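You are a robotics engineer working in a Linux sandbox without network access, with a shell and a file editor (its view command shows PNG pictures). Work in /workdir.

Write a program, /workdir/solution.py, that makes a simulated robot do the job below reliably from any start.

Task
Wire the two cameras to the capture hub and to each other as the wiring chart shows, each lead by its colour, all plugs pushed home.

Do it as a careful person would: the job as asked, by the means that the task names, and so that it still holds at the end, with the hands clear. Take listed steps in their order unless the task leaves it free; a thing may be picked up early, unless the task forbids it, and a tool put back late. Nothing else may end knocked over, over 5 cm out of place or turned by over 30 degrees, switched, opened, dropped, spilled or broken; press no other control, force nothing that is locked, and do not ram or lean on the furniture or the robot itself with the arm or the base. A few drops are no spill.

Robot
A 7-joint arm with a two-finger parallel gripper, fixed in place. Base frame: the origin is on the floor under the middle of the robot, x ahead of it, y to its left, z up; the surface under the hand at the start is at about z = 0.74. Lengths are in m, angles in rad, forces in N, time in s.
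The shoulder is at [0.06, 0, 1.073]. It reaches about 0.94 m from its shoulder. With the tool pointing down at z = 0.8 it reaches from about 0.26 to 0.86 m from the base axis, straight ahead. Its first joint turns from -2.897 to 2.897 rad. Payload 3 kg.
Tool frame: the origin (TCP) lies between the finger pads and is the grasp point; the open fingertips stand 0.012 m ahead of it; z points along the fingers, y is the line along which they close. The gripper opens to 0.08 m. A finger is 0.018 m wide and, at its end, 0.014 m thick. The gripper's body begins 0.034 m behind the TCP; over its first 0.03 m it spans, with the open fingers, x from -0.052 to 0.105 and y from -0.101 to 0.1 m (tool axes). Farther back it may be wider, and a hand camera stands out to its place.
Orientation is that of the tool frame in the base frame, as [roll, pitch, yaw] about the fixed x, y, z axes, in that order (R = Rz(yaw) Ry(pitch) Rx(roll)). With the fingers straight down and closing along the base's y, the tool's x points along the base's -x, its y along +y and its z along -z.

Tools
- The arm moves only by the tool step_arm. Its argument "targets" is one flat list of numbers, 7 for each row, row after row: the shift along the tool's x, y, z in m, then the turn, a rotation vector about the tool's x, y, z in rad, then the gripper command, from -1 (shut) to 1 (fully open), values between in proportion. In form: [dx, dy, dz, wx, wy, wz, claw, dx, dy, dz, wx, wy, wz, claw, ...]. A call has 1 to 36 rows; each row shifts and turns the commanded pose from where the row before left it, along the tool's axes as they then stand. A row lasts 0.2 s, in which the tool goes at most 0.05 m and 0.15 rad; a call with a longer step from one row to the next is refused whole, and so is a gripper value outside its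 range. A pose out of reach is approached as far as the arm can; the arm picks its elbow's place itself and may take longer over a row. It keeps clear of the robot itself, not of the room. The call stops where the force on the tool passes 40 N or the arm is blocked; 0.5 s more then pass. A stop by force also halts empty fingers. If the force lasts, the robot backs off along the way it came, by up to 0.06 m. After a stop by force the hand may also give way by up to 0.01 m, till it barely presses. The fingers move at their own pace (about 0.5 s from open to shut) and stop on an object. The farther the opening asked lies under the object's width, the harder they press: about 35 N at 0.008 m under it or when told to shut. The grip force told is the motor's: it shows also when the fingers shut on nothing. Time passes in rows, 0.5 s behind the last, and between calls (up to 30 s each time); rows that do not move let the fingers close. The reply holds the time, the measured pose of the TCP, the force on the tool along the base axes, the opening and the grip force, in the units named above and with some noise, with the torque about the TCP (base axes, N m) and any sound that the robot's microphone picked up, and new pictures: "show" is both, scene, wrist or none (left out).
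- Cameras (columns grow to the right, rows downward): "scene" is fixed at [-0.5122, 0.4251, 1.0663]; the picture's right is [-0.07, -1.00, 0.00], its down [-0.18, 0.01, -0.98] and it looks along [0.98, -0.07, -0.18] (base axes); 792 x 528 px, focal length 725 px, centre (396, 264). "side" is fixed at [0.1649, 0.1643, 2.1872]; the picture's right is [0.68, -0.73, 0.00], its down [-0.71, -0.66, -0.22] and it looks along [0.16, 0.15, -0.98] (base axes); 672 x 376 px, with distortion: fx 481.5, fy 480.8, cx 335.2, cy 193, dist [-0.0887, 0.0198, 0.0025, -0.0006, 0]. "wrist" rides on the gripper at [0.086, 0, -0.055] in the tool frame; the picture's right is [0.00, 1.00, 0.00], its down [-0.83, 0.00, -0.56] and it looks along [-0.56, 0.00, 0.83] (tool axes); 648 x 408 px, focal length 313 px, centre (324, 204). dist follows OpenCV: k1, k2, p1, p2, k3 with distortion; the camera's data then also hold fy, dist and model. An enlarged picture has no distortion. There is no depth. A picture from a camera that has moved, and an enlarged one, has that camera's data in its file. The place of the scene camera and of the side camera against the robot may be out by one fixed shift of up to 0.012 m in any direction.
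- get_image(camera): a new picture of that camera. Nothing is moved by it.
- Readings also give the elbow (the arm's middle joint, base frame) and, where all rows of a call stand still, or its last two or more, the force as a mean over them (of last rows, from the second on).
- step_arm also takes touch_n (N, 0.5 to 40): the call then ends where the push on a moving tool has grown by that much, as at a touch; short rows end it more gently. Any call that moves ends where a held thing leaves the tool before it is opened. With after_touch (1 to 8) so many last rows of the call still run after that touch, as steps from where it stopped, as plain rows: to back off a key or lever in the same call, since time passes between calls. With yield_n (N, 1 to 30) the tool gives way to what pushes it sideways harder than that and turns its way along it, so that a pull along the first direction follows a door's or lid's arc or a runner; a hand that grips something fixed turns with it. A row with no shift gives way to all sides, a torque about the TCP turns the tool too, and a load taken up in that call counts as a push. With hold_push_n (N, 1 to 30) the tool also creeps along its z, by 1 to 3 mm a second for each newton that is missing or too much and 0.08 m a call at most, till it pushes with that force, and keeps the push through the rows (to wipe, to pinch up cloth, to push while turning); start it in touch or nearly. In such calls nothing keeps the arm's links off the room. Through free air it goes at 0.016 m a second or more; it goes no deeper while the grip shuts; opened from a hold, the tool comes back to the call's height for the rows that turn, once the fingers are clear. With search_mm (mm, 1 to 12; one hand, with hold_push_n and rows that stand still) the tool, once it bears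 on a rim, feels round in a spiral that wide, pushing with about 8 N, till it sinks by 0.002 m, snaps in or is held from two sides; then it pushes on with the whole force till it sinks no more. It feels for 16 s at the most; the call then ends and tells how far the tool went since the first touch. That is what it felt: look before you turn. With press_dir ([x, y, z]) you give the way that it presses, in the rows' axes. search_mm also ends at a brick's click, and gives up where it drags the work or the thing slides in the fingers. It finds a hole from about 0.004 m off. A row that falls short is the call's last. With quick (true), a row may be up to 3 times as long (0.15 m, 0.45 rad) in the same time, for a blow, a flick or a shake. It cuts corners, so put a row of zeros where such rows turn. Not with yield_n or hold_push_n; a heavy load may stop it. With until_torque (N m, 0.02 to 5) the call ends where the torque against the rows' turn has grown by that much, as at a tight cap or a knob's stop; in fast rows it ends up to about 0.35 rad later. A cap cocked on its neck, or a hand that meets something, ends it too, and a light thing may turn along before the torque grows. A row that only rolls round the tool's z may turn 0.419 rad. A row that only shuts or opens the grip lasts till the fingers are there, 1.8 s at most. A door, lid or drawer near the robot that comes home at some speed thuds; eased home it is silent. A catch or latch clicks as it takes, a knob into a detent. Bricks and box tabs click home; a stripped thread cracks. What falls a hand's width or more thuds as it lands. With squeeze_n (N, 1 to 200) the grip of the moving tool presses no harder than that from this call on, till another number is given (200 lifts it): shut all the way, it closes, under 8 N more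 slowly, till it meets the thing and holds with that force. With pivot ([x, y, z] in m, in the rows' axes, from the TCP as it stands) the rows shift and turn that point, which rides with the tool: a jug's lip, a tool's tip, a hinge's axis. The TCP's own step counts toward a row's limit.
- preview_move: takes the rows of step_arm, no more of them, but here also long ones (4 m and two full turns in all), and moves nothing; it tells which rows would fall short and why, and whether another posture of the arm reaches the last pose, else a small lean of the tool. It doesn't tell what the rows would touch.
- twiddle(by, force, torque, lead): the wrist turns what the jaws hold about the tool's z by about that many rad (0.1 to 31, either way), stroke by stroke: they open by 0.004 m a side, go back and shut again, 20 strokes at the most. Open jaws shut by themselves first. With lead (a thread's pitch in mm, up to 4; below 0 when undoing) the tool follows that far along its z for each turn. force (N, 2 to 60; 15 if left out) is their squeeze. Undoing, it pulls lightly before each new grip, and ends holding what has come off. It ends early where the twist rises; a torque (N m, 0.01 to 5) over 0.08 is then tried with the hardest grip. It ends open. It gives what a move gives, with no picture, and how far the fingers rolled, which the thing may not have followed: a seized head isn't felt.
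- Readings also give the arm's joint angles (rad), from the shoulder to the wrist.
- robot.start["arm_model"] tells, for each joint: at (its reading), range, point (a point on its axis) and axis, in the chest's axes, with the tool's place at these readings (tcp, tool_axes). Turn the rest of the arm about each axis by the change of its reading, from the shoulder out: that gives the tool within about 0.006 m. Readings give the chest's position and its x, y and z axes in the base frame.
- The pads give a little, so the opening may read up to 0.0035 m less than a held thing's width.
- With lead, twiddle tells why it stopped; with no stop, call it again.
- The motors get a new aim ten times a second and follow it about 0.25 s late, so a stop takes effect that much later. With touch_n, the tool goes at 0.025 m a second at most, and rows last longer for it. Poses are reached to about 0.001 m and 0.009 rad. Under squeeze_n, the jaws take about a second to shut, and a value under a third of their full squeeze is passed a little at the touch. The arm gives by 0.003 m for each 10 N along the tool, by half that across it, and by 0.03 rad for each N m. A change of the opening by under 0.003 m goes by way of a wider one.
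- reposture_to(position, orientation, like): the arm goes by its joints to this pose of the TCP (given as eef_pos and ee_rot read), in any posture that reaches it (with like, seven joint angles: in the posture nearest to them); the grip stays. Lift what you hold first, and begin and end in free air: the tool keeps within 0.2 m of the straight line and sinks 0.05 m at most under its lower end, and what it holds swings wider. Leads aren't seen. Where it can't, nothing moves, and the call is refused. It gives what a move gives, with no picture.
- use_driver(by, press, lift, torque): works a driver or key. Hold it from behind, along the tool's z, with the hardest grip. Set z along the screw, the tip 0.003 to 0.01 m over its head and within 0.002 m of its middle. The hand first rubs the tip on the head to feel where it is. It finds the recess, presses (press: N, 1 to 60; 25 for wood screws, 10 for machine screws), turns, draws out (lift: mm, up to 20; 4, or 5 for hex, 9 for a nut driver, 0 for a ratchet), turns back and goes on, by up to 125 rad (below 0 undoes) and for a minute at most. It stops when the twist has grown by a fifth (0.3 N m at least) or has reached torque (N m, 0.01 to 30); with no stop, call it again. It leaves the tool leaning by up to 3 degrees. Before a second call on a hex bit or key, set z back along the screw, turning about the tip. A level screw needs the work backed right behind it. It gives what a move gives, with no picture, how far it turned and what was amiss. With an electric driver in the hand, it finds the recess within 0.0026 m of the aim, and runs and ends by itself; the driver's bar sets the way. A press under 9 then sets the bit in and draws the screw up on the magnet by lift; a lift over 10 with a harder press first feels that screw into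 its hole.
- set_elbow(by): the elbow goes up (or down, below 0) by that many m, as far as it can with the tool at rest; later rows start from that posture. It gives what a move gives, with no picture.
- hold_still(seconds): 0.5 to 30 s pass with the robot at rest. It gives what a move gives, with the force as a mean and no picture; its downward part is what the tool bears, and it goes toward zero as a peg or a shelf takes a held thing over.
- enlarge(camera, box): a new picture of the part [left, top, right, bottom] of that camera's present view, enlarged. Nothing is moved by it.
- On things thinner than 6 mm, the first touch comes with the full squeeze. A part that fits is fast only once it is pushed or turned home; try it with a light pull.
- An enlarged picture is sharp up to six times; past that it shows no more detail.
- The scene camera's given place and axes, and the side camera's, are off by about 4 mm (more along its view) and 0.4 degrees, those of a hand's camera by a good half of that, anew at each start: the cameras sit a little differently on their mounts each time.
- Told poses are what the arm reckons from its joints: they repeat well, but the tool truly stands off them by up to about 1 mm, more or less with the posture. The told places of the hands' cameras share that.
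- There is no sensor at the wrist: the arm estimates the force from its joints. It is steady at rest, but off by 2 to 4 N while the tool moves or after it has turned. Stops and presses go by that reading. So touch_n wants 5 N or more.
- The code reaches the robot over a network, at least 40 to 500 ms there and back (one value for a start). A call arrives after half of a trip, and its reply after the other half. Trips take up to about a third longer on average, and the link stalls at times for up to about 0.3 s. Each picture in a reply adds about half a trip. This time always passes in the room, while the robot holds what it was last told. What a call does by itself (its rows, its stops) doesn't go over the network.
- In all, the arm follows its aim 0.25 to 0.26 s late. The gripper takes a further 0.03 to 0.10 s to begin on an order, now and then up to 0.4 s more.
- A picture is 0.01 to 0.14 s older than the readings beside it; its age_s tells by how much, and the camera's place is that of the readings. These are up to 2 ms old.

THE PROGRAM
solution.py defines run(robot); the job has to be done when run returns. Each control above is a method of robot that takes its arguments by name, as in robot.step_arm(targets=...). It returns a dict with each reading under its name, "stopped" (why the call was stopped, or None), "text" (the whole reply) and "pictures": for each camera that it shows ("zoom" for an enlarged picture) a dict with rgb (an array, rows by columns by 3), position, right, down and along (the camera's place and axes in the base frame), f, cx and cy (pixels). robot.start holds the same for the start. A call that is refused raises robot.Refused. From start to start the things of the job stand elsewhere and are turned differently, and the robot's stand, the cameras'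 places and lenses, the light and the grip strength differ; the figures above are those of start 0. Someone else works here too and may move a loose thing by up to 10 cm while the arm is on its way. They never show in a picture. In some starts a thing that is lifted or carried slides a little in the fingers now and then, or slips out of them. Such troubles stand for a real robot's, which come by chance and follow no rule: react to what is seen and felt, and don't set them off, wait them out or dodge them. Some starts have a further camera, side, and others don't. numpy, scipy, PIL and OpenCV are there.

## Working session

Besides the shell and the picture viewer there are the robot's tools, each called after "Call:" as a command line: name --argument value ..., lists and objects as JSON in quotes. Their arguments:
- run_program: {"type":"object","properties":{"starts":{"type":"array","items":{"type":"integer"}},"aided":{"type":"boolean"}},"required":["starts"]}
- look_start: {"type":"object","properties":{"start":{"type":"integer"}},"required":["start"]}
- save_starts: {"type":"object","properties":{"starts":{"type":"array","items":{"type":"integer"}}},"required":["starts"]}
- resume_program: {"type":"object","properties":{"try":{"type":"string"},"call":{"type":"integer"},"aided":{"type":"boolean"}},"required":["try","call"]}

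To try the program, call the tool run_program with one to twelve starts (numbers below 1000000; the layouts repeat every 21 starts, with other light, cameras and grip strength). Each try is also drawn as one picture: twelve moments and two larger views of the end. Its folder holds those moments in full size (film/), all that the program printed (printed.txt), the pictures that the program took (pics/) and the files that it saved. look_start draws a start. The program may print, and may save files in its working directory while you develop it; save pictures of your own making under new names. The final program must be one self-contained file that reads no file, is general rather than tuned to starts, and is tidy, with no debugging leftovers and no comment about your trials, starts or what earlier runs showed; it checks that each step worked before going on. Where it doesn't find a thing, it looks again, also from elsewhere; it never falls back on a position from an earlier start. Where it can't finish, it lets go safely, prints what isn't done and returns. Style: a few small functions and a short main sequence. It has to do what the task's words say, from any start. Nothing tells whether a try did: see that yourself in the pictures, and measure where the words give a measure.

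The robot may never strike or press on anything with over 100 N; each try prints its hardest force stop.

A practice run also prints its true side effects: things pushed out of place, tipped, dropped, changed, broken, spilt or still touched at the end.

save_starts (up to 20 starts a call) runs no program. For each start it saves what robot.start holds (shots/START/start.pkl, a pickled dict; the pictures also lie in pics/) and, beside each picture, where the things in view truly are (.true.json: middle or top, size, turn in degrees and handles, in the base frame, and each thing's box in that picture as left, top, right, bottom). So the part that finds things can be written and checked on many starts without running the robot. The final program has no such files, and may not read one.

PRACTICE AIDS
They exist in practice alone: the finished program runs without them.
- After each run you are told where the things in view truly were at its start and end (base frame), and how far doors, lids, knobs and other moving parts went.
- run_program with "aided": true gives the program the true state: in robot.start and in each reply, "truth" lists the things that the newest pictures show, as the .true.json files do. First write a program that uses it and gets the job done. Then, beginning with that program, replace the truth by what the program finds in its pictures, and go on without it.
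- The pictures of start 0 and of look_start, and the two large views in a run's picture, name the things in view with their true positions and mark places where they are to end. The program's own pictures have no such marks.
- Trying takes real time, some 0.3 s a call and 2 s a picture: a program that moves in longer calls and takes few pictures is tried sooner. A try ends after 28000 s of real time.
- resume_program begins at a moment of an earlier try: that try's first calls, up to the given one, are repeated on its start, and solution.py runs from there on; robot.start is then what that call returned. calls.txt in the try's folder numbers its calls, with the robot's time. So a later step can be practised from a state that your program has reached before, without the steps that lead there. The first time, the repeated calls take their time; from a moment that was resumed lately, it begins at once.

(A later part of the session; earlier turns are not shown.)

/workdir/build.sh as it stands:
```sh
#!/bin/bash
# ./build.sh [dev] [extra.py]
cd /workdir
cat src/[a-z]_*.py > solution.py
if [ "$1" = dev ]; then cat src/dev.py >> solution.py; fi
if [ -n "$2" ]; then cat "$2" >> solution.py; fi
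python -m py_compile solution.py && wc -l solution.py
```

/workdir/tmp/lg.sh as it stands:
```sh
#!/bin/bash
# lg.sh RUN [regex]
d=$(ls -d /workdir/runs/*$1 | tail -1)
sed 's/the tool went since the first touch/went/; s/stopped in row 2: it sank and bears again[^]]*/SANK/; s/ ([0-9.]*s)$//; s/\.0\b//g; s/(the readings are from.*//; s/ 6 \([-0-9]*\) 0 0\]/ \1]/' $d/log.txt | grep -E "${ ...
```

Call:
run_program --starts '[213,229,230,228,212,217,218,221]' --aided true

```text
start 213: the program ran to its end; ended at 736 s after 485 calls; force stops 0; side effects: none; picture: runs/032_start213/film.png
truly, at the start (base frame, m): red lead middle [0.148, 0.631, 0.742]; red plug middle [0.12, 0.73, 0.746], turned -10.0 degrees; red plug middle [0.21, 0.714, 0.746], turned -10.0 degrees; blue lead middle [0.287, 0.67, 0.743]; blue plug middle [0.307, 0.778, 0.746], turned -40.0 degrees; blue plug middle [0.391, 0.707, 0.746], turned -40.0 degrees; yellow lead middle [0.39, 0.457, 0.743]; yellow plug middle [0.389, 0.637, 0.746], turned -50.0 degrees; yellow plug middle [0.567, 0.426, 0.746], turned -50.0 degrees; green lead middle [0.635, 0.348, 0.743]; green plug middle [0.656, 0.455, 0.746], turned -41.0 degrees; green plug middle [0.739, 0.383, 0.746], turned -41.0 degrees; black lead middle [0.715, 0.127, 0.743]; black plug middle [0.682, 0.224, 0.746], turned -8.0 degrees; black plug middle [0.773, 0.212, 0.746], turned -8.0 degrees
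truly, at the end (base frame, m): red lead middle [0.378, 0.616, 0.777]; red plug middle [0.386, 0.73, 0.791], turned -45.0 degrees; red plug middle [0.49, 0.626, 0.79], turned -45.0 degrees; blue lead middle [0.404, 0.586, 0.772]; blue plug middle [0.41, 0.706, 0.79], turned -43.0 degrees; blue plug middle [0.521, 0.595, 0.79], turned -45.0 degrees; yellow lead middle [0.5, 0.494, 0.759]; yellow plug middle [0.435, 0.685, 0.79], turned -44.0 degrees; yellow plug middle [0.689, 0.43, 0.79], turned -44.0 degrees; green lead middle [0.547, 0.443, 0.778]; green plug middle [0.553, 0.564, 0.79], turned -45.0 degrees; green plug middle [0.665, 0.452, 0.79], turned -45.0 degrees; black lead middle [0.547, 0.44, 0.78]; black plug middle [0.584, 0.533, 0.79], turned -45.0 degrees; black plug middle [0.641, 0.476, 0.79], turned -46.0 degrees
Trying again: dropped.
Trying again: dropped.
Trying again: half.
All ten plugs are home.
{'shift': 3, 'DROP': 2, 'push_True': 10, 'HALF': 1, 'again': 1}

start 229: the program ran to its end; ended at 1094 s after 650 calls; force stops 0; side effects: none; picture: runs/032_start229/film.png
truly, at the start (base frame, m): red lead middle [0.069, 0.477, 0.741]; red plug middle [0.104, 0.574, 0.746], turned -47.0 degrees; red plug middle [0.169, 0.506, 0.746], turned -46.0 degrees; blue lead middle [0.185, 0.553, 0.743]; blue plug middle [0.232, 0.668, 0.746], turned -70.0 degrees; blue plug middle [0.268, 0.564, 0.746], turned -71.0 degrees; yellow lead middle [0.284, 0.325, 0.743]; yellow plug middle [0.361, 0.491, 0.746], turned -74.0 degrees; yellow plug middle [0.428, 0.222, 0.746], turned -74.0 degrees; green lead middle [0.413, 0.203, 0.743]; green plug middle [0.423, 0.312, 0.746], turned -35.0 degrees; green plug middle [0.513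, 0.248, 0.746], turned -35.0 degrees; black lead middle [0.635, 0.153, 0.743]; black plug middle [0.7, 0.233, 0.746], turned -65.0 degrees; black plug middle [0.738, 0.15, 0.746], turned -65.0 degrees
truly, at the end (base frame, m): red lead middle [0.305, 0.478, 0.774]; red plug middle [0.316, 0.589, 0.79], turned -45.0 degrees; red plug middle [0.42, 0.485, 0.79], turned -45.0 degrees; blue lead middle [0.351, 0.436, 0.768]; blue plug middle [0.339, 0.565, 0.79], turned -44.0 degrees; blue plug middle [0.451, 0.454, 0.79], turned -45.0 degrees; yellow lead middle [0.427, 0.354, 0.758]; yellow plug middle [0.364, 0.543, 0.79], turned -44.0 degrees; yellow plug middle [0.618, 0.289, 0.79], turned -46.0 degrees; green lead middle [0.475, 0.304, 0.773]; green plug middle [0.482, 0.423, 0.79], turned -45.0 degrees; green plug middle [0.594, 0.31, 0.79], turned -45.0 degrees; black lead middle [0.477, 0.3, 0.774]; black plug middle [0.513, 0.392, 0.79], turned -45.0 degrees; black plug middle [0.57, 0.334, 0.79], turned -45.0 degrees
Trying again: dropped.
Trying again: dropped.
Trying again: half.
All ten plugs are home.
{'shift': 9, 'DROP': 2, 'push_True': 10, 'repo': 2, 'HALF': 1}

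start 230: the program ran to its end; ended at 845 s after 553 calls; force stops 0; side effects: none; picture: runs/032_start230/film.png
truly, at the start (base frame, m): red lead middle [0.076, 0.522, 0.743]; red plug middle [0.103, 0.622, 0.746], turned -41.0 degrees; red plug middle [0.172, 0.561, 0.746], turned -41.0 degrees; blue lead middle [0.221, 0.413, 0.745]; blue plug middle [0.252, 0.518, 0.746], turned -47.0 degrees; blue plug middle [0.329, 0.438, 0.746], turned -47.0 degrees; yellow lead middle [0.242, 0.475, 0.743]; yellow plug middle [0.251, 0.654, 0.746], turned -53.0 degrees; yellow plug middle [0.416, 0.434, 0.746], turned -53.0 degrees; green lead middle [0.502, 0.256, 0.743]; green plug middle [0.549, 0.355, 0.746], turned -56.0 degrees; green plug middle [0.611, 0.264, 0.746], turned -56.0 degrees; black lead middle [0.646, 0.083, 0.743]; black plug middle [0.68, 0.18, 0.746], turned -46.0 degrees; black plug middle [0.744, 0.114, 0.746], turned -46.0 degrees
truly, at the end (base frame, m): red lead middle [0.272, 0.51, 0.777]; red plug middle [0.28, 0.624, 0.79], turned -45.0 degrees; red plug middle [0.384, 0.52, 0.79], turned -45.0 degrees; blue lead middle [0.296, 0.481, 0.774]; blue plug middle [0.304, 0.6, 0.79], turned -43.0 degrees; blue plug middle [0.415, 0.489, 0.79], turned -45.0 degrees; yellow lead middle [0.391, 0.392, 0.757]; yellow plug middle [0.329, 0.579, 0.79], turned -44.0 degrees; yellow plug middle [0.583, 0.324, 0.79], turned -44.0 degrees; green lead middle [0.44, 0.339, 0.773]; green plug middle [0.447, 0.457, 0.791], turned -44.0 degrees; green plug middle [0.558, 0.346, 0.79], turned -45.0 degrees; black lead middle [0.442, 0.334, 0.774]; black plug middle [0.478, 0.427, 0.79], turned -45.0 degrees; black plug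 middle [0.535, 0.37, 0.79], turned -45.0 degrees
Trying again: dropped.
Trying again: dropped.
Trying again: half.
All ten plugs are home.
{'shift': 6, 'repo': 4, 'push_True': 9, 'DROP': 2, 'HALF': 1, 'again': 1}

start 228: the program ran to its end; ended at 788 s after 447 calls; force stops 0; side effects: none; picture: runs/032_start228/film.png
truly, at the start (base frame, m): red lead middle [-0.029, 0.568, 0.74]; red plug middle [0.033, 0.65, 0.746], turned -63.0 degrees; red plug middle [0.075, 0.568, 0.746], turned -63.0 degrees; blue lead middle [0.139, 0.662, 0.743]; blue plug middle [0.196, 0.756, 0.746], turned -61.0 degrees; blue plug middle [0.249, 0.66, 0.746], turned -61.0 degrees; yellow lead middle [0.305, 0.313, 0.743]; yellow plug middle [0.25, 0.484, 0.746], turned -32.0 degrees; yellow plug middle [0.483, 0.336, 0.746], turned -32.0 degrees; green lead middle [0.555, 0.188, 0.743]; green plug middle [0.54, 0.28, 0.746], turned -10.0 degrees; green plug middle [0.648, 0.261, 0.746], turned -10.0 degrees; black lead middle [0.531, 0.033, 0.742]; black plug middle [0.549, 0.134, 0.746], turned -36.0 degrees; black plug middle [0.623, 0.079, 0.746], turned -36.0 degrees; wiring chart middle [0.555, 0.723, 0.873], turned -42.0 degrees
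truly, at the end (base frame, m): red lead middle [0.272, 0.51, 0.775]; red plug middle [0.281, 0.624, 0.79], turned -45.0 degrees; red plug middle [0.384, 0.52, 0.79], turned -45.0 degrees; blue lead middle [0.298, 0.481, 0.772]; blue plug middle [0.304, 0.6, 0.79], turned -44.0 degrees; blue plug middle [0.415, 0.489, 0.79], turned -45.0 degrees; yellow lead middle [0.398, 0.385, 0.757]; yellow plug middle [0.329, 0.578, 0.79], turned -43.0 degrees; yellow plug middle [0.583, 0.324, 0.79], turned -44.0 degrees; green lead middle [0.432, 0.355, 0.771]; green plug middle [0.447, 0.458, 0.79], turned -45.0 degrees; green plug middle [0.559, 0.346, 0.79], turned -44.0 degrees; black lead middle [0.441, 0.335, 0.775]; black plug middle [0.478, 0.427, 0.79], turned -45.0 degrees; black plug middle [0.535, 0.37, 0.79], turned -45.0 degrees
Trying again: dropped.
Trying again: dropped.
Trying again: half.
All ten plugs are home.
{'shift': 2, 'DROP': 2, 'push_True': 10, 'HALF': 1, 'repo': 1}

start 212: the program ran to its end; ended at 906 s after 534 calls; force stops 0; side effects: none; picture: runs/032_start212/film.png
truly, at the start (base frame, m): red lead middle [-0.023, 0.637, 0.741]; red plug middle [0.021, 0.73, 0.746], turned -51.0 degrees; red plug middle [0.078, 0.658, 0.746], turned -51.0 degrees; blue lead middle [0.229, 0.593, 0.743]; blue plug middle [0.252, 0.701, 0.746], turned -42.0 degrees; blue plug middle [0.334, 0.627, 0.746], turned -42.0 degrees; yellow lead middle [0.323, 0.409, 0.743]; yellow plug middle [0.273, 0.582, 0.746], turned -34.0 degrees; yellow plug middle [0.501, 0.427, 0.746], turned -34.0 degrees; green lead middle [0.387, 0.272, 0.743]; green plug middle [0.401, 0.38, 0.746], turned -37.0 degrees; green plug middle [0.488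, 0.313, 0.746], turned -37.0 degrees; black lead middle [0.68, 0.25, 0.743]; black plug middle [0.663, 0.351, 0.746], turned -17.0 degrees; black plug middle [0.751, 0.325, 0.746], turned -17.0 degrees; wiring chart middle [0.635, 0.693, 0.873], turned -47.0 degrees
truly, at the end (base frame, m): red lead middle [0.272, 0.58, 0.776]; red plug middle [0.28, 0.695, 0.791], turned -45.0 degrees; red plug middle [0.384, 0.591, 0.79], turned -45.0 degrees; blue lead middle [0.3, 0.55, 0.77]; blue plug middle [0.304, 0.671, 0.79], turned -43.0 degrees; blue plug middle [0.415, 0.56, 0.79], turned -45.0 degrees; yellow lead middle [0.394, 0.458, 0.759]; yellow plug middle [0.329, 0.649, 0.79], turned -43.0 degrees; yellow plug middle [0.583, 0.395, 0.79], turned -44.0 degrees; green lead middle [0.44, 0.41, 0.772]; green plug middle [0.447, 0.528, 0.79], turned -45.0 degrees; green plug middle [0.558, 0.416, 0.79], turned -44.0 degrees; black lead middle [0.439, 0.409, 0.774]; black plug middle [0.478, 0.497, 0.79], turned -45.0 degrees; black plug middle [0.535, 0.44, 0.79], turned -45.0 degrees
Trying again: half.
Trying again: dropped.
Trying again: dropped.
Trying again: the plug sits askew in the fingers.
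All ten plugs are home.
{'shift': 4, 'push_True': 9, 'HALF': 1, 'again': 2, 'DROP': 2}

start 217: the program ran to its end; ended at 994 s after 513 calls; force stops 0; side effects: none; picture: runs/032_start217/film.png
truly, at the start (base frame, m): red lead middle [0.123, 0.704, 0.743]; red plug middle [0.109, 0.806, 0.746], turned -18.0 degrees; red plug middle [0.196, 0.777, 0.746], turned -18.0 degrees; blue lead middle [0.132, 0.399, 0.738]; blue plug middle [0.123, 0.509, 0.746], turned -26.0 degrees; blue plug middle [0.222, 0.461, 0.746], turned -26.0 degrees; yellow lead middle [0.307, 0.395, 0.743]; yellow plug middle [0.279, 0.573, 0.746], turned -41.0 degrees; yellow plug middle [0.486, 0.391, 0.746], turned -41.0 degrees; green lead middle [0.496, 0.205, 0.743]; green plug middle [0.504, 0.314, 0.746], turned -34.0 degrees; green plug middle [0.595, 0.253, 0.746], turned -34.0 degrees; black lead middle [0.635, 0.235, 0.747]; black plug middle [0.699, 0.317, 0.746], turned -65.0 degrees; black plug middle [0.737, 0.233, 0.746], turned -65.0 degrees; lens module middle [0.755, 0.026, 0.754], turned -45.0 degrees
truly, at the end (base frame, m): red lead middle [0.237, 0.546, 0.775]; red plug middle [0.245, 0.66, 0.79], turned -45.0 degrees; red plug middle [0.349, 0.556, 0.79], turned -45.0 degrees; blue lead middle [0.267, 0.516, 0.766]; blue plug middle [0.269, 0.636, 0.79], turned -44.0 degrees; blue plug middle [0.38, 0.524, 0.79], turned -45.0 degrees; yellow lead middle [0.356, 0.426, 0.758]; yellow plug middle [0.294, 0.614, 0.79], turned -44.0 degrees; yellow plug middle [0.548, 0.36, 0.79], turned -44.0 degrees; green lead middle [0.405, 0.375, 0.77]; green plug middle [0.411, 0.493, 0.79], turned -44.0 degrees; green plug middle [0.523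, 0.382, 0.79], turned -45.0 degrees; black lead middle [0.407, 0.368, 0.775]; black plug middle [0.442, 0.462, 0.79], turned -45.0 degrees; black plug middle [0.499, 0.405, 0.788], turned -45.0 degrees
Trying again: dropped.
Trying again: dropped.
Trying again: half.
All ten plugs are home.
{'shift': 4, 'DROP': 2, 'push_True': 9, 'repo': 2, 'HALF': 1, 'again': 3}

start 218: the program ran to its end; ended at 861 s after 533 calls; force stops 0; side effects: none; picture: runs/032_start218/film.png
truly, at the start (base frame, m): red lead middle [0.305, 0.695, 0.743]; red plug middle [0.326, 0.784, 0.746], turned -30.0 degrees; red plug middle [0.406, 0.738, 0.746], turned -30.0 degrees; blue lead middle [0.245, 0.531, 0.743]; blue plug middle [0.277, 0.636, 0.746], turned -47.0 degrees; blue plug middle [0.352, 0.556, 0.746], turned -47.0 degrees; yellow lead middle [0.391, 0.355, 0.743]; yellow plug middle [0.381, 0.535, 0.746], turned -47.0 degrees; yellow plug middle [0.57, 0.333, 0.746], turned -48.0 degrees; green lead middle [0.572, 0.284, 0.743]; green plug middle [0.555, 0.392, 0.746], turned -21.0 degrees; green plug middle [0.658, 0.352, 0.746], turned -21.0 degrees; black lead middle [0.735, 0.151, 0.743]; black plug middle [0.796, 0.234, 0.746], turned -63.0 degrees; black plug middle [0.838, 0.153, 0.746], turned -63.0 degrees
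truly, at the end (base frame, m): red lead middle [0.371, 0.555, 0.774]; red plug middle [0.387, 0.66, 0.79], turned -45.0 degrees; red plug middle [0.491, 0.556, 0.79], turned -45.0 degrees; blue lead middle [0.404, 0.516, 0.771]; blue plug middle [0.41, 0.635, 0.79], turned -43.0 degrees; blue plug middle [0.521, 0.524, 0.79], turned -45.0 degrees; yellow lead middle [0.501, 0.422, 0.759]; yellow plug middle [0.435, 0.614, 0.79], turned -43.0 degrees; yellow plug middle [0.689, 0.36, 0.79], turned -45.0 degrees; green lead middle [0.546, 0.374, 0.773]; green plug middle [0.553, 0.493, 0.79], turned -44.0 degrees; green plug middle [0.664, 0.381, 0.79], turned -44.0 degrees; black lead middle [0.548, 0.369, 0.776]; black plug middle [0.584, 0.462, 0.79], turned -45.0 degrees; black plug middle [0.641, 0.405, 0.791], turned -45.0 degrees
Trying again: half.
Trying again: dropped.
Trying again: dropped.
All ten plugs are home.
{'shift': 5, 'push_True': 9, 'HALF': 1, 'again': 2, 'DROP': 2, 'repo': 1}

start 221: the program ran to its end; ended at 1038 s after 632 calls; force stops 0; side effects: none; picture: runs/032_start221/film.png
truly, at the start (base frame, m): red lead middle [0.317, 0.705, 0.743]; red plug middle [0.382, 0.784, 0.746], turned -66.0 degrees; red plug middle [0.42, 0.7, 0.746], turned -66.0 degrees; blue lead middle [0.357, 0.42, 0.746]; blue plug middle [0.356, 0.531, 0.746], turned -30.0 degrees; blue plug middle [0.451, 0.476, 0.746], turned -29.0 degrees; yellow lead middle [0.41, 0.423, 0.743]; yellow plug middle [0.385, 0.601, 0.746], turned -42.0 degrees; yellow plug middle [0.59, 0.416, 0.746], turned -42.0 degrees; green lead middle [0.635, 0.162, 0.743]; green plug middle [0.623, 0.271, 0.746], turned -24.0 degrees; green plug middle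 [0.724, 0.226, 0.746], turned -24.0 degrees; black lead middle [0.766, 0.196, 0.743]; black plug middle [0.797, 0.301, 0.746], turned -52.0 degrees; black plug middle [0.854, 0.229, 0.746], turned -52.0 degrees
truly, at the end (base frame, m): red lead middle [0.413, 0.51, 0.776]; red plug middle [0.422, 0.624, 0.79], turned -45.0 degrees; red plug middle [0.525, 0.52, 0.791], turned -45.0 degrees; blue lead middle [0.437, 0.482, 0.772]; blue plug middle [0.445, 0.6, 0.79], turned -44.0 degrees; blue plug middle [0.557, 0.489, 0.79], turned -45.0 degrees; yellow lead middle [0.535, 0.388, 0.759]; yellow plug middle [0.47, 0.579, 0.79], turned -44.0 degrees; yellow plug middle [0.725, 0.324, 0.79], turned -45.0 degrees; green lead middle [0.582, 0.339, 0.771]; green plug middle [0.588, 0.458, 0.79], turned -45.0 degrees; green plug middle [0.7, 0.346, 0.79], turned -44.0 degrees; black lead middle [0.596, 0.324, 0.775]; black plug middle [0.619, 0.427, 0.79], turned -45.0 degrees; black plug middle [0.677, 0.37, 0.79], turned -45.0 degrees
Trying again: dropped.
Trying again: dropped.
Trying again: half.
Trying again: there is no way to shift the red plug.
All ten plugs are home.
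{'shift': 6, 'push_True': 9, 'DROP': 2, 'repo': 2, 'HALF': 1, 'again': 5}
```

```bash
cd /workdir && ./build.sh && for s in 213 229 230 228 212 217 218 221; do echo == $s; tmp/lg.sh 032_start$s 'SHORT|REFUSED|limit|out of' | cut -c1-150 | head -4; tmp/lg.sh 032_start$s 'HALF|check_seats|press_again' | grep -A3 HALF | cut -c1-100; tmp/lg.sh 032_start$s survey | sed 's/.*J \[//; s/\].*//' | awk '{a=$3<0?-$3:$3; if(a>m)m=a} END{print "max j3",m}'; done
```

```text
1076 solution.py
== 213
 462.3 c309 v109 SHORT [-20.2 -22.3 112 0.1 0.9 -0.2] [5.5 0.1 -0.4 0 -1.2 0.2] [ 0.77  0.9   0.12  1.28 -0.11  0.97  0.12]
 431.9 c293 v106 HALF 5 [-5.1 0.3 -0.2 -0.1 0.1 0]
 442 c302 v109 check_seats [1, 2, 4, 9] loose [5]
 462.3 c309 v109 press_again 5
 468.1 c315 v112 check_seats [1, 2, 4, 9] loose []
max j3 0.48
== 229
 745.2 c436 v157 HALF 3 [-9 0.8 -0.6 0.5 -0.2 0.1]
 755.8 c445 v160 check_seats [1, 2, 4, 5, 8, 9] loose []
1089.2 c648 v232 check_seats [0, 1, 2, 3, 4, 5, 6, 7, 8, 9] loose []
max j3 1.03
== 230
 605.6 c402 v142 SHORT [-42 -22.3 112 0 1.1 -0] [7.6 -0.2 1.3 0 -1.1 0.1] [ 0.28  0.51  0.59  2.09 -0.45  0.67  0.39]
 574.9 c386 v139 HALF 5 [-5.1 -0.4 -0.3 -0.2 0.4 -0]
 585.6 c395 v142 check_seats [1, 2, 4, 9] loose [5]
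 605.6 c402 v142 press_again 5
 611.4 c408 v145 check_seats [1, 2, 4, 5, 9] loose []
max j3 1.44
== 228
 362.9 c210 v76 HALF 1 [-7.4 1 0.3 -0.3 -0.2 0.1]
 373.3 c219 v79 check_seats [2, 4, 9] loose []
 782.3 c445 v156 check_seats [0, 1, 2, 3, 4, 5, 6, 7, 8, 9] loose []
max j3 1.33
== 212
 279.1 c166 v60 SHORT [-45.2 148.5 112 -0 1 -0.3] [9.3 -1.6 2.5 -0 -1.1 0.2] [ 1.09  0.67  0.11  1.67 -0.1   0.8   0.47]
 306.5 c179 v63 SHORT [-41.3 147.4 112 0.1 0.8 -0.2] [8.8 -0.9 1.2 -0.1 -0.8 0.4] [ 1.08  0.68  0.13  1.66 -0.11  0.81  0.46]
 246.9 c150 v57 HALF 2 [-6.2 0.3 -0 0.1 0.1 0]
 257.4 c159 v60 check_seats [9] loose [2]
 279.1 c166 v60 press_again 2
 284.7 c172 v63 check_seats [9] loose [2]
max j3 0.89
== 217
 922.4 c479 v166 SHORT [-44.4 -145.4 112 0.1 1.8 0.1] [9.5 -0.9 8.1 0 -1.8 -0] [ 0.5   0.42  0.24  2.12 -0.16  0.63  0.07]
 950.8 c492 v169 SHORT [-43.3 -147.5 112 -0.3 1.7 0.2] [8.9 0.1 5.5 -0 -1.8 0.1] [ 0.48  0.42  0.26  2.12 -0.17  0.62  0.08]
 979.3 c505 v172 SHORT [-41.8 -147 112 -0 1.2 0.2] [8.3 0.3 2.7 -0 -1.1 -0.1] [ 0.48  0.43  0.26  2.11 -0.18  0.62  0.08]
 887 c463 v163 HALF 7 [-7.2 -0.4 -0.3 -0.2 -0 -0.2]
 900.5 c472 v166 check_seats [0, 1, 2, 3, 4, 5, 6, 8, 9] loose [7]
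 922.4 c479 v166 press_again 7
 930.7 c485 v169 check_seats [0, 1, 2, 3, 4, 5, 6, 8, 9] loose [7]
max j3 0.92
== 218
 261.7 c166 v60 SHORT [-46.2 147.9 112 0.2 1.1 -0.2] [8.4 -1.5 1.3 -0.1 -1.2 0.2] [ 0.58  0.8   0.55  1.58 -0.5   0.9   0.52]
 289.6 c179 v63 SHORT [-41.8 147 112 -0.1 0.7 0] [7.5 -0.4 1 -0 -0.4 0.2] [ 0.6   0.81  0.53  1.56 -0.48  0.91  0.51]
 229.3 c150 v57 HALF 2 [-6.1 -0 -0.8 -0.1 0 -0.2]
 238.8 c159 v60 check_seats [9] loose [2]
 261.7 c166 v60 press_again 2
 267.1 c172 v63 check_seats [9] loose [2]
max j3 1.12
== 221
 647.4 c396 v139 SHORT [-45 66.6 112 0.1 1.2 -0.1] [7.1 -1.1 5.2 -0.6 -1.4 0.5] [ 0.56  0.68  0.32  1.7  -0.26  0.81  0.22]
 673.5 c409 v142 SHORT [-43.2 66.8 112 0.1 1.5 -0.1] [8.7 -1.2 6.3 -0 -1.6 0] [ 0.58  0.68  0.3   1.68 -0.26  0.82  0.21]
 699.5 c422 v145 SHORT [-42.1 65.7 112 0.3 1.3 0.1] [8.6 0.5 3.6 -0 -1.1 -0.2] [ 0.6   0.69  0.29  1.67 -0.25  0.82  0.2 ]
 767.4 c464 v162 SHORT [-41.7 66.2 112 -0.1 1.3 -0.3] [7.5 -0.3 2.6 -0 -1.2 0.4] [ 0.52  0.7   0.37  1.67 -0.32  0.83  0.25]
 615 c380 v136 HALF 3 [-6.6 -0.1 -0.8 -0.1 0.2 -0.2]
 626.2 c389 v139 check_seats [1, 2, 4, 5, 8, 9] loose [3]
 647.4 c396 v139 press_again 3
 653.3 c402 v142 check_seats [1, 2, 4, 5, 8, 9] loose [3]
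max j3 1.09
```

```bash
cd /workdir; ls; ls src; cat build.sh; wc -l src/*
```

```text
__pycache__
build.sh
final_v3d.py
pics
runs
shots
solution.py
src
src_v2
src_v3a
src_v3b
src_v3c
src_v3d
start0
tmp
a_base.py
b_view.py
c_arm.py
d_rig.py
dev.py
e_leads.py
f_plan.py
g_work.py
#!/bin/bash
# ./build.sh [dev] [extra.py]
cd /workdir
cat src/[a-z]_*.py > solution.py
if [ "$1" = dev ]; then cat src/dev.py >> solution.py; fi
if [ -n "$2" ]; then cat "$2" >> solution.py; fi
python -m py_compile solution.py && wc -l solution.py
  173 src/a_base.py
  162 src/b_view.py
  116 src/c_arm.py
  104 src/d_rig.py
   93 src/dev.py
  132 src/e_leads.py
  165 src/f_plan.py
  224 src/g_work.py
 1169 total
```

```bash
cd /workdir; cp -r src src_v3e; cp solution.py final_v3e.py; sed -n 1,420p solution.py
```

```text
"""Wires the two cameras and the capture hub as the wiring chart shows.

A pose is [x, y, z, yaw, pitch, roll] in the rig's frame: the origin lies on the bench
under the middle of the hub's face, x points into the devices, y left, z up.
A plug's own frame sits in the middle of its body, x toward the tip. The hand's own frame
sits at the TCP, x away from the wrist camera, z from the fingertips toward the wrist.
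"""
from collections import namedtuple
from contextlib import suppress
from dataclasses import dataclass, field
from functools import cached_property
from itertools import combinations, islice, product

import cv2
import numpy as np
from scipy import ndimage
from scipy.spatial.transform import Rotation

MM, DEG = 0.001, np.pi / 180
BENCH_Z = 0.74
COLOURS = ("red", "green", "blue", "yellow", "black")

# The plugs, the devices (boxes from their low to their high corner) and the sockets from left to right.
Kind = namedtuple("Kind", "name width tip hole cable")
POWER = Kind("power", 13 * MM, 9 * MM, (3.5 * MM, 3.5 * MM), 0.29)
DATA = Kind("data", 18 * MM, 9 * MM, (6.8 * MM, 3.0 * MM), 0.29)
SYNC = Kind("sync", 13 * MM, 14 * MM, (2.4 * MM, 2.4 * MM), 0.5)
BODY_LENGTH, BODY_HEIGHT, RELIEF_LENGTH = 30 * MM, 12 * MM, 10 * MM
TO_TAIL = BODY_LENGTH / 2 + RELIEF_LENGTH
DEVICES = np.array([[[0, 130, 36], [120, 230, 74]], [[0, -94, 0], [107, 94, 74]],
                    [[0, -230, 36], [120, -130, 74]]]) * MM
CHART_ZONE = np.array([[[85 + 0.4 * z, -310, z], [400, 310, z + 50]] for z in range(0, 300, 50)]) * MM
Socket = namedtuple("Socket", "device kind y")
SOCKETS = [Socket(device, kind, y * MM) for device, kind, y in (
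    ("camera A", POWER, 213), ("camera A", DATA, 180), ("camera A", SYNC, 147),
    ("the hub", POWER, 66), ("the hub", DATA, 22), ("the hub", DATA, -22), ("the hub", POWER, -66),
    ("camera B", POWER, -147), ("camera B", DATA, -180), ("camera B", SYNC, -213))]
SOCKET_Z = 50 * MM

# The robot.
SHOULDER = np.array([0.06, 0, 1.073])
TOOL_AXES = np.diag([-1.0, 1.0, -1.0])
WIDE_OPEN, FINGER_WIDTH, FINGER_THICKNESS, FINGERTIP = 80 * MM, 18 * MM, 14 * MM, 12 * MM
PAD_GIVE, TRAVEL_Z, CARRY_Z = 0.8 * MM, 112 * MM, 70 * MM


class Trouble(Exception):
    """A step did not work out."""


@dataclass(eq=False)
class Lead:
    """A lead, its sockets from left to right, and how the work on it has gone."""
    colour: str
    sockets: list
    kind: Kind
    turns: int = 0  # jobs in all
    shifts: int = 0  # since a plug last went in
    setbacks: int = 0  # in a row
    cleared: list = field(default_factory=list)  # the sockets whose plugs were taken out of its way


# ---------------------------------------------------------------- geometry

def pose(x=0.0, y=0.0, z=0.0, yaw=0.0, pitch=0.0, roll=0.0):
    return np.array([x, y, z, yaw, pitch, roll], float)


def axes(p):
    (cy, cp, cr), (sy, sp, sr) = np.cos(p[3:]), np.sin(p[3:])
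    return np.array([[cy * cp, cy * sp * sr - sy * cr, cy * sp * cr + sy * sr],
                     [sy * cp, sy * sp * sr + cy * cr, sy * sp * cr - cy * sr],
                     [-sp, cp * sr, cp * cr]])


def as_pose(position, R):
    return pose(*position, np.arctan2(R[1, 0], R[0, 0]), -np.arcsin(np.clip(R[2, 0], -1, 1)),
                np.arctan2(R[2, 1], R[2, 2]))


def place(p, points):
    """Points given in the frame p, in the frame that p is given in."""
    return np.asarray(points) @ axes(p).T + p[:3]


def local(p, points):
    return (np.asarray(points) - p[:3]) @ axes(p)


def compose(a, b):
    return as_pose(place(a, b[:3]), axes(a) @ axes(b))


def invert(p):
    return as_pose(local(p, np.zeros(3)), axes(p).T)


def level(p, z=0.0):
    return pose(p[0], p[1], z, p[3])


def raised(p, z):
    return pose(p[0], p[1], z, *p[3:])


def distance(a, b):
    return np.linalg.norm(np.subtract(a[:2], b[:2]))


def wrap(angle, period=2 * np.pi):
    return (angle + period / 2) % period - period / 2


def lattice(*lines):
    return np.stack(np.meshgrid(*lines, indexing="ij"), -1)


def block(low, high, step=np.inf):
    """Points filling a box at most step apart; its corners alone without a step."""
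    counts = np.maximum(np.ceil(np.abs(np.subtract(high, low)) / step), np.not_equal(low, high)).astype(int) + 1
    return lattice(*map(np.linspace, low, high, counts)).reshape(-1, 3)


def ring(x, radius):
    angles = np.linspace(0, 2 * np.pi, 20, endpoint=False)
    return np.stack([np.full(20, x), radius * np.cos(angles), radius * np.sin(angles)], 1)


def both_sides(points, opening):
    return [(points + [0, opening / 2, 0]) * [1, side, 1] for side in (1, -1)]


def plug_shape(kind, roll=0.0):
    """The convex parts of a plug: its rounded body and its strain relief."""
    radius = 1.8 * MM
    half = np.array([BODY_LENGTH, kind.width, BODY_HEIGHT]) / 2
    ball = block([-1] * 3, [1] * 3, 0.5)
    ball = ball[np.abs(ball).max(1) == 1]
    ball *= radius / np.linalg.norm(ball, axis=1, keepdims=True)
    body = np.vstack([c + ball[(ball * c >= 0).all(1)] for c in block(radius - half, half - radius)])
    return [place(pose(roll=roll), body), np.vstack([ring(-half[0], 4 * MM), ring(-TO_TAIL, 2.7 * MM)])]


def tail(plug):
    return compose(plug, pose(-TO_TAIL))


def hole_shape(socket):
    w, h = socket.kind.hole
    return (block([0, -w, -h], [0, w, h]) if socket.kind is DATA else ring(0, w)) + [0, socket.y, SOCKET_Z]


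def home(socket):
    """The pose of a plug that is pushed home."""
    return pose(-BODY_LENGTH / 2, socket.y, SOCKET_Z)


def pad_shape(opening):
    back, top = block([-8.75, -0.2, -8.6], [-8.75, 9.4, 6]), block([-8.75, 0.3, 6], [8.75, 7.9, 6.3])
    return both_sides(back * MM, opening) + both_sides(top * MM, opening)


def finger_shape(opening, step=np.inf):
    tip = block([-9, 0, -12], [9, 14, 7], step / MM)
    root = block([-10, 8, 7], [10, 15, 35], step / MM)
    root[:, 1] += np.minimum(root[:, 2] - 7, 18) * np.where(root[:, 1] > 11, 0.7, 0.25)
    return both_sides(tip * MM, opening) + both_sides(root * MM, opening)


HAND_UNDERSIDE = MM * np.vstack([block([-22, -101, 35], [22, 101, 35], 9), block([-30, -35, 35], [30, 35, 35], 15),
                                 block([30, -14, 47], [54, 14, 47], 12), block([-98, -13, 53], [-30, 13, 53], 13),
                                 block([-114, -13, 75], [-114, 13, 75])])
FINGER = np.vstack(finger_shape(0, 8 * MM))


# ---------------------------------------------------------------- pictures

class View:
    """A picture of the wrist camera, placed in the rig's frame."""

    def __init__(self, picture, arm):
        self.rgb = picture["rgb"].astype(np.float32) / np.float32(arm.white)
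        self.grey = self.rgb.mean(2)
        self.hand, self.opening, self.obstacles = arm.hand, arm.opening, arm.obstacles()
        self.eye = local(arm.frame, picture["position"]) + axes(self.hand) @ arm.mount_error
        self.axes = axes(arm.frame).T @ np.array([picture[k] for k in ("right", "down", "along")]).T
        self.f, self.centre = picture["f"], np.array([picture["cx"], picture["cy"]]) - 0.5

    def project(self, points):
        """Pixels and depths of points."""
        p = (np.asarray(points) - self.eye) @ self.axes
        depth = np.maximum(p[..., 2], 1e-3)
        return self.centre + self.f * p[..., :2] / depth[..., None], depth

    def sample(self, image, pixels):
        """The image's values at these pixels; NaN outside of it."""
        return ndimage.map_coordinates(image, np.moveaxis(pixels[..., ::-1], -1, 0), order=1, cval=np.nan)

    def at(self, image, points):
        return self.sample(image, self.project(points)[0])

    def covered_by(self, parts, margin):
        mask = np.zeros(self.grey.shape, np.uint8)
        for part in parts:
            pixels, depth = self.project(part)
            if depth.min() > 5 * MM:
                cv2.fillConvexPoly(mask, cv2.convexHull(np.round(pixels).astype(np.int32)), 1)
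        return cv2.dilate(mask, np.ones((2 * margin + 1,) * 2, np.uint8)) > 0

    def closed(self, image, size):
        """The image with its dips filled that are narrower than size on the bench."""
        return cv2.morphologyEx(image, cv2.MORPH_CLOSE, np.ones((int(size * self.f / self.eye[2]) | 1,) * 2, np.uint8))

    def contrast(self, colour):
        """An image that is high on things of this colour and drops at their edges."""
        r, g, b = np.moveaxis(self.rgb, 2, 0)
        if colour == "black":
            return -0.6 * self.rgb.max(2)
        return {"red": r - np.maximum(g, b), "green": g - np.maximum(r, b),
                "blue": b - np.maximum(r, g), "yellow": np.minimum(r, g) - b}[colour]

    @cached_property
    def tints(self):
        """Per pixel and colour, from 0 to 1, how surely that colour shows; NaN where a lead would be hidden."""
        value = self.rgb.max(2)
        shares = np.dstack([self.contrast(c) / (value + 12) for c in COLOURS[:-1]])
        strongest = shares.max(2, keepdims=True)
        ground = self.closed(cv2.blur(self.rgb.min(2), (3, 3)), 34 * MM)
        darkness = value / (ground + 1)
        # A black plug's top may gleam, but its rim stays dark.
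        black = ramp(darkness, 0.64, 0.46) * ramp(strongest[..., 0], 0.2, 0.1)
        black = np.maximum(black, self.closed(black, 14 * MM) * ramp(darkness, 0.85, 0.75) * (strongest[..., 0] < 0.1))
        whole_rig = block(DEVICES.min((0, 1)), DEVICES.max((0, 1)))
        black[(ground < 0.45 * np.percentile(value, 80)) | self.covered_by([whole_rig], 2)] = np.nan
        tints = np.dstack([ramp(shares, 0.13, 0.33) * (shares == strongest), black])
        tints[self.covered_by([place(self.hand, p) for p in finger_shape(self.opening)], 4)] = np.nan
        tints[self.covered_by([block(*box) for box in self.obstacles], 2)] = np.nan
        tints[[0, -1]] = tints[:, [0, -1]] = np.nan
        return tints

    def tints_at(self, points):
        pixels = np.clip(self.project(points)[0] + 0.5, 0, np.subtract(self.grey.shape[::-1], 1)).astype(int)
        return self.tints[pixels[..., 1], pixels[..., 0]]


def ramp(values, zero_at, one_at):
    return np.clip((values - zero_at) / (one_at - zero_at), 0, 1)


def by_colour(stack):
    return dict(zip(COLOURS, np.moveaxis(stack, -1, 0)))


def shows(views, points):
    """For each colour, from 0 to 1, how surely a lead is at these points: two views see it, none sees bare bench."""
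    seen = np.array([view.tints_at(points) for view in views])
    not_bare = np.fmin.reduce(np.maximum(seen, np.fmax.reduce(seen, -1, keepdims=True)))
    return by_colour(np.fmin(np.sort(np.nan_to_num(seen), 0)[-2], not_bare))


def silhouette(view, parts, at):
    """Points on the outline of convex parts as the view sees them, and the outline's normals."""
    hulls = []
    for part in parts:
        pixels = view.project(place(at, part))[0]
        order = cv2.convexHull(pixels.astype(np.float32), returnPoints=False)[:, 0]
        sides = np.roll(pixels[order], -1, 0) - pixels[order]
        lengths = np.linalg.norm(sides, axis=1) + 1e-9
        hulls.append((part[order], pixels[order], sides[:, ::-1] * [1, -1] / lengths[:, None], lengths))
    found = []
    for corners, _, normals, lengths in hulls:
        ends = np.cumsum(lengths)
        along = (np.arange(60) + 0.5) / 60 * ends[-1]
        k = np.searchsorted(ends, along)
        share = ((ends[k] - along) / lengths[k])[:, None]
        points = share * corners[k] + (1 - share) * np.roll(corners, -1, 0)[k]
        pixels = view.project(place(at, points))[0]
        keep = ~np.any([(((pixels[:, None] - c) * n).sum(2) < -0.3).all(1) for _, c, n, _ in hulls], 0)
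        found.append((points[keep], normals[k][keep]))
    return [np.vstack(column) for column in zip(*found)]


def find_edges(view, image, points, normals, reach):
    """For each point, the pixel within reach along its normal where the image drops most, and by how much."""
    pixels, depth = view.project(points)
    scale = view.f / np.median(depth)
    span = max(reach * scale, 2.0)
    steps = np.arange(-span - 1, span + 1.01, 0.5)
    profile = view.sample(image, pixels[:, None] + steps[:, None] * normals[:, None])
    drop = np.nan_to_num(profile[:, :-4] - profile[:, 4:])
    best = np.argmax(drop * (1 - 0.5 * (steps[2:-2] / span) ** 2), 1)
    weights = np.maximum(drop, 1e-6) ** 2 * (np.abs(np.arange(drop.shape[1]) - best[:, None]) <= 2)
    offset = (weights * steps[2:-2]).sum(1) / weights.sum(1)
    shown = np.isfinite(profile[:, len(steps) // 2])
    return pixels + offset[:, None] * normals, np.where(shown, drop[np.arange(len(best)), best], np.nan), scale


def fit(parts, views, colour, guess, slack, reach, seed=pose()):
    """Fits the outline of convex parts to edges in the views.

    slack tells how far the pose is expected to lie from guess, in guess's own axes; the search
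    begins seed away from it. Returns the pose and the share of the outline that lies on an edge.
    """
    images = [cv2.GaussianBlur(v.contrast(colour) / (np.median(v.grey[::4, ::4]) + 20), (0, 0), 1.0) for v in views]

    def misses(change):
        at = compose(guess, change)
        return np.concatenate([((v.project(place(at, p))[0] - e) * n).sum(1) / s for v, p, n, e, _, s in matches])

    change = seed
    for span in np.geomspace(reach, 0.6 * MM, 6):
        matches, at = [], compose(guess, change)
        for view, image in zip(views, images):
            points, normals = silhouette(view, parts, at)
            matches.append((view, points, normals, *find_edges(view, image, place(at, points), normals, span)))
        strength = np.concatenate([m[4] for m in matches])
        weight = np.clip(np.nan_to_num(strength) / 0.04, 0, 1)
        for _ in range(2):
            error = misses(change)
            slope = np.stack([(misses(change + 1e-5 * e) - error) / 1e-5 for e in np.eye(6)], 1)
            trust = weight / (1 + (3 * error / span) ** 2) / (1.2 * MM) ** 2
            change = change - np.linalg.solve(slope.T * trust @ slope + np.diag(slack ** -2.0),
                                              slope.T * trust @ error + change / slack ** 2)
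    on_edge = (weight > 0.5) & (np.abs(misses(change)) < 0.4 * MM)
    return compose(guess, change), on_edge.sum() / max(np.isfinite(strength).sum(), 50)


def best_fit(parts, views, colour, guess, slack, reach, seeds, enough):
    """The best of fits begun at several seeds; the first that is good enough ends the search."""
    fits = []
    for seed in seeds:
        fits.append(fit(parts, views, colour, guess, slack, reach, seed))
        if fits[-1][1] > enough:
            break
    return max(fits, key=lambda found: found[1])


# ---------------------------------------------------------------- the arm

PARKED = pose(-0.22, 0, 0.3)


class Arm:
    """Moves the hand and takes pictures, all in the rig's frame."""

    def __init__(self, robot):
        self.robot, self.reply, self.claw = robot, robot.start, 1.0
        self.frame, self.mount_error, self.white = pose(z=BENCH_Z), np.zeros(3), np.ones(3)
        self.seated, self.heard = {}, ""

    @property
    def hand(self):
        tool = Rotation.from_euler("xyz", self.reply["ee_rot"]).as_matrix()
        return compose(invert(self.frame), as_pose(self.reply["eef_pos"], tool @ TOOL_AXES))

    @property
    def opening(self):
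        return self.reply["width"]

    def empty(self, sockets):
        return [socket for socket in sockets if socket not in self.seated]

    def obstacles(self):
        """The boxes round the devices and the seated plugs."""
        plugs = [[[-BODY_LENGTH - RELIEF_LENGTH, s.y - s.kind.width / 2, SOCKET_Z - BODY_HEIGHT / 2],
                  [0, s.y + s.kind.width / 2, SOCKET_Z + BODY_HEIGHT / 2]] for s in self.seated]
        return np.array([*DEVICES, *plugs])

    def stretch(self, hand):
        """How far the arm has to stretch for this pose: under 0 with ease, over 1 not at all."""
        up = axes(hand)[:, 2]
        wrist = hand[:3] + 0.207 * up - local(self.frame, SHOULDER)
        bearing = np.arctan2(wrist[1], wrist[0])
        if not -112 * DEG < hand[3] - bearing < 190 * DEG or abs(hand[3]) > 155 * DEG:
            return np.inf
        outward = wrist - up * (wrist @ up)
        return (np.linalg.norm(wrist - 0.088 * outward / np.linalg.norm(outward)) - 0.67) / 0.033

    def fits(self, hand, opening, margin=4 * MM):
        """Whether the hand can come down to this pose without touching the rig or the chart."""
        if self.stretch(hand) > 1:
            return False
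        points = place(hand, np.vstack([HAND_UNDERSIDE, FINGER + np.sign(FINGER + 1e-9) * [0, opening / 2, 0]]))
        boxes = np.vstack([self.obstacles(), CHART_ZONE])[:, :, None]
        inside = (points[:, :2] > boxes[:, 0, :, :2] - margin).all(2) & (points < boxes[:, 1] + margin).all(2)
        return not inside.any()

    def within_reach(self, hand):
        """The pose, drawn toward the shoulder till the open hand can go there."""
        inward = pose(*local(self.frame, SHOULDER)[:2] - hand[:2])
        nearer = (hand + share * inward for share in np.arange(0, 0.5, 0.01))
        return next((p for p in nearer if self.fits(p, WIDE_OPEN)), hand)

    def step(self, rows, **options):
        """Runs rows of shifts and turns along the hand's own axes; tells why they were stopped, if so."""
        targets = [float(v) for row in rows for v in (*TOOL_AXES @ row[:3], *TOOL_AXES @ row[3:], self.claw)]
        self.reply = self.robot.step_arm(targets=targets, **options)
        self.heard += "".join(line for line in self.reply["text"].splitlines() if line.startswith("heard"))
        return self.reply["stopped"]

    def rows(self, goals, pace):
        path = [self.hand]
        for goal in goals:
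            change = goal - path[-1]
            count = int(max(np.linalg.norm(change[:3]) / 0.045, np.abs(change[3:]).sum() / 0.14) / pace) + 1
            path += [*np.linspace(path[-1], goal, count + 1)[1:], goal]
        return [np.r_[local(a, b[:3]), Rotation.from_matrix(axes(a).T @ axes(b)).as_rotvec()]
                for a, b in zip(path, path[1:])]

    def move(self, *goals, pace=1.0):
        rows = self.rows(goals, pace)
        for first in range(0, len(rows), 36):
            if self.step(rows[first:first + 36]):
                raise Trouble(f"the hand was stopped ({self.reply['stopped']})")
        if np.linalg.norm(goals[-1][:3] - self.hand[:3]) > 30 * MM:
            raise Trouble("the hand falls short of its goal")

    def feel(self, goal):
        """Moves slowly to goal or to a touch on the way; tells how far from goal it ended."""
        self.step(self.rows([goal], 0.07)[:36], touch_n=12)
```

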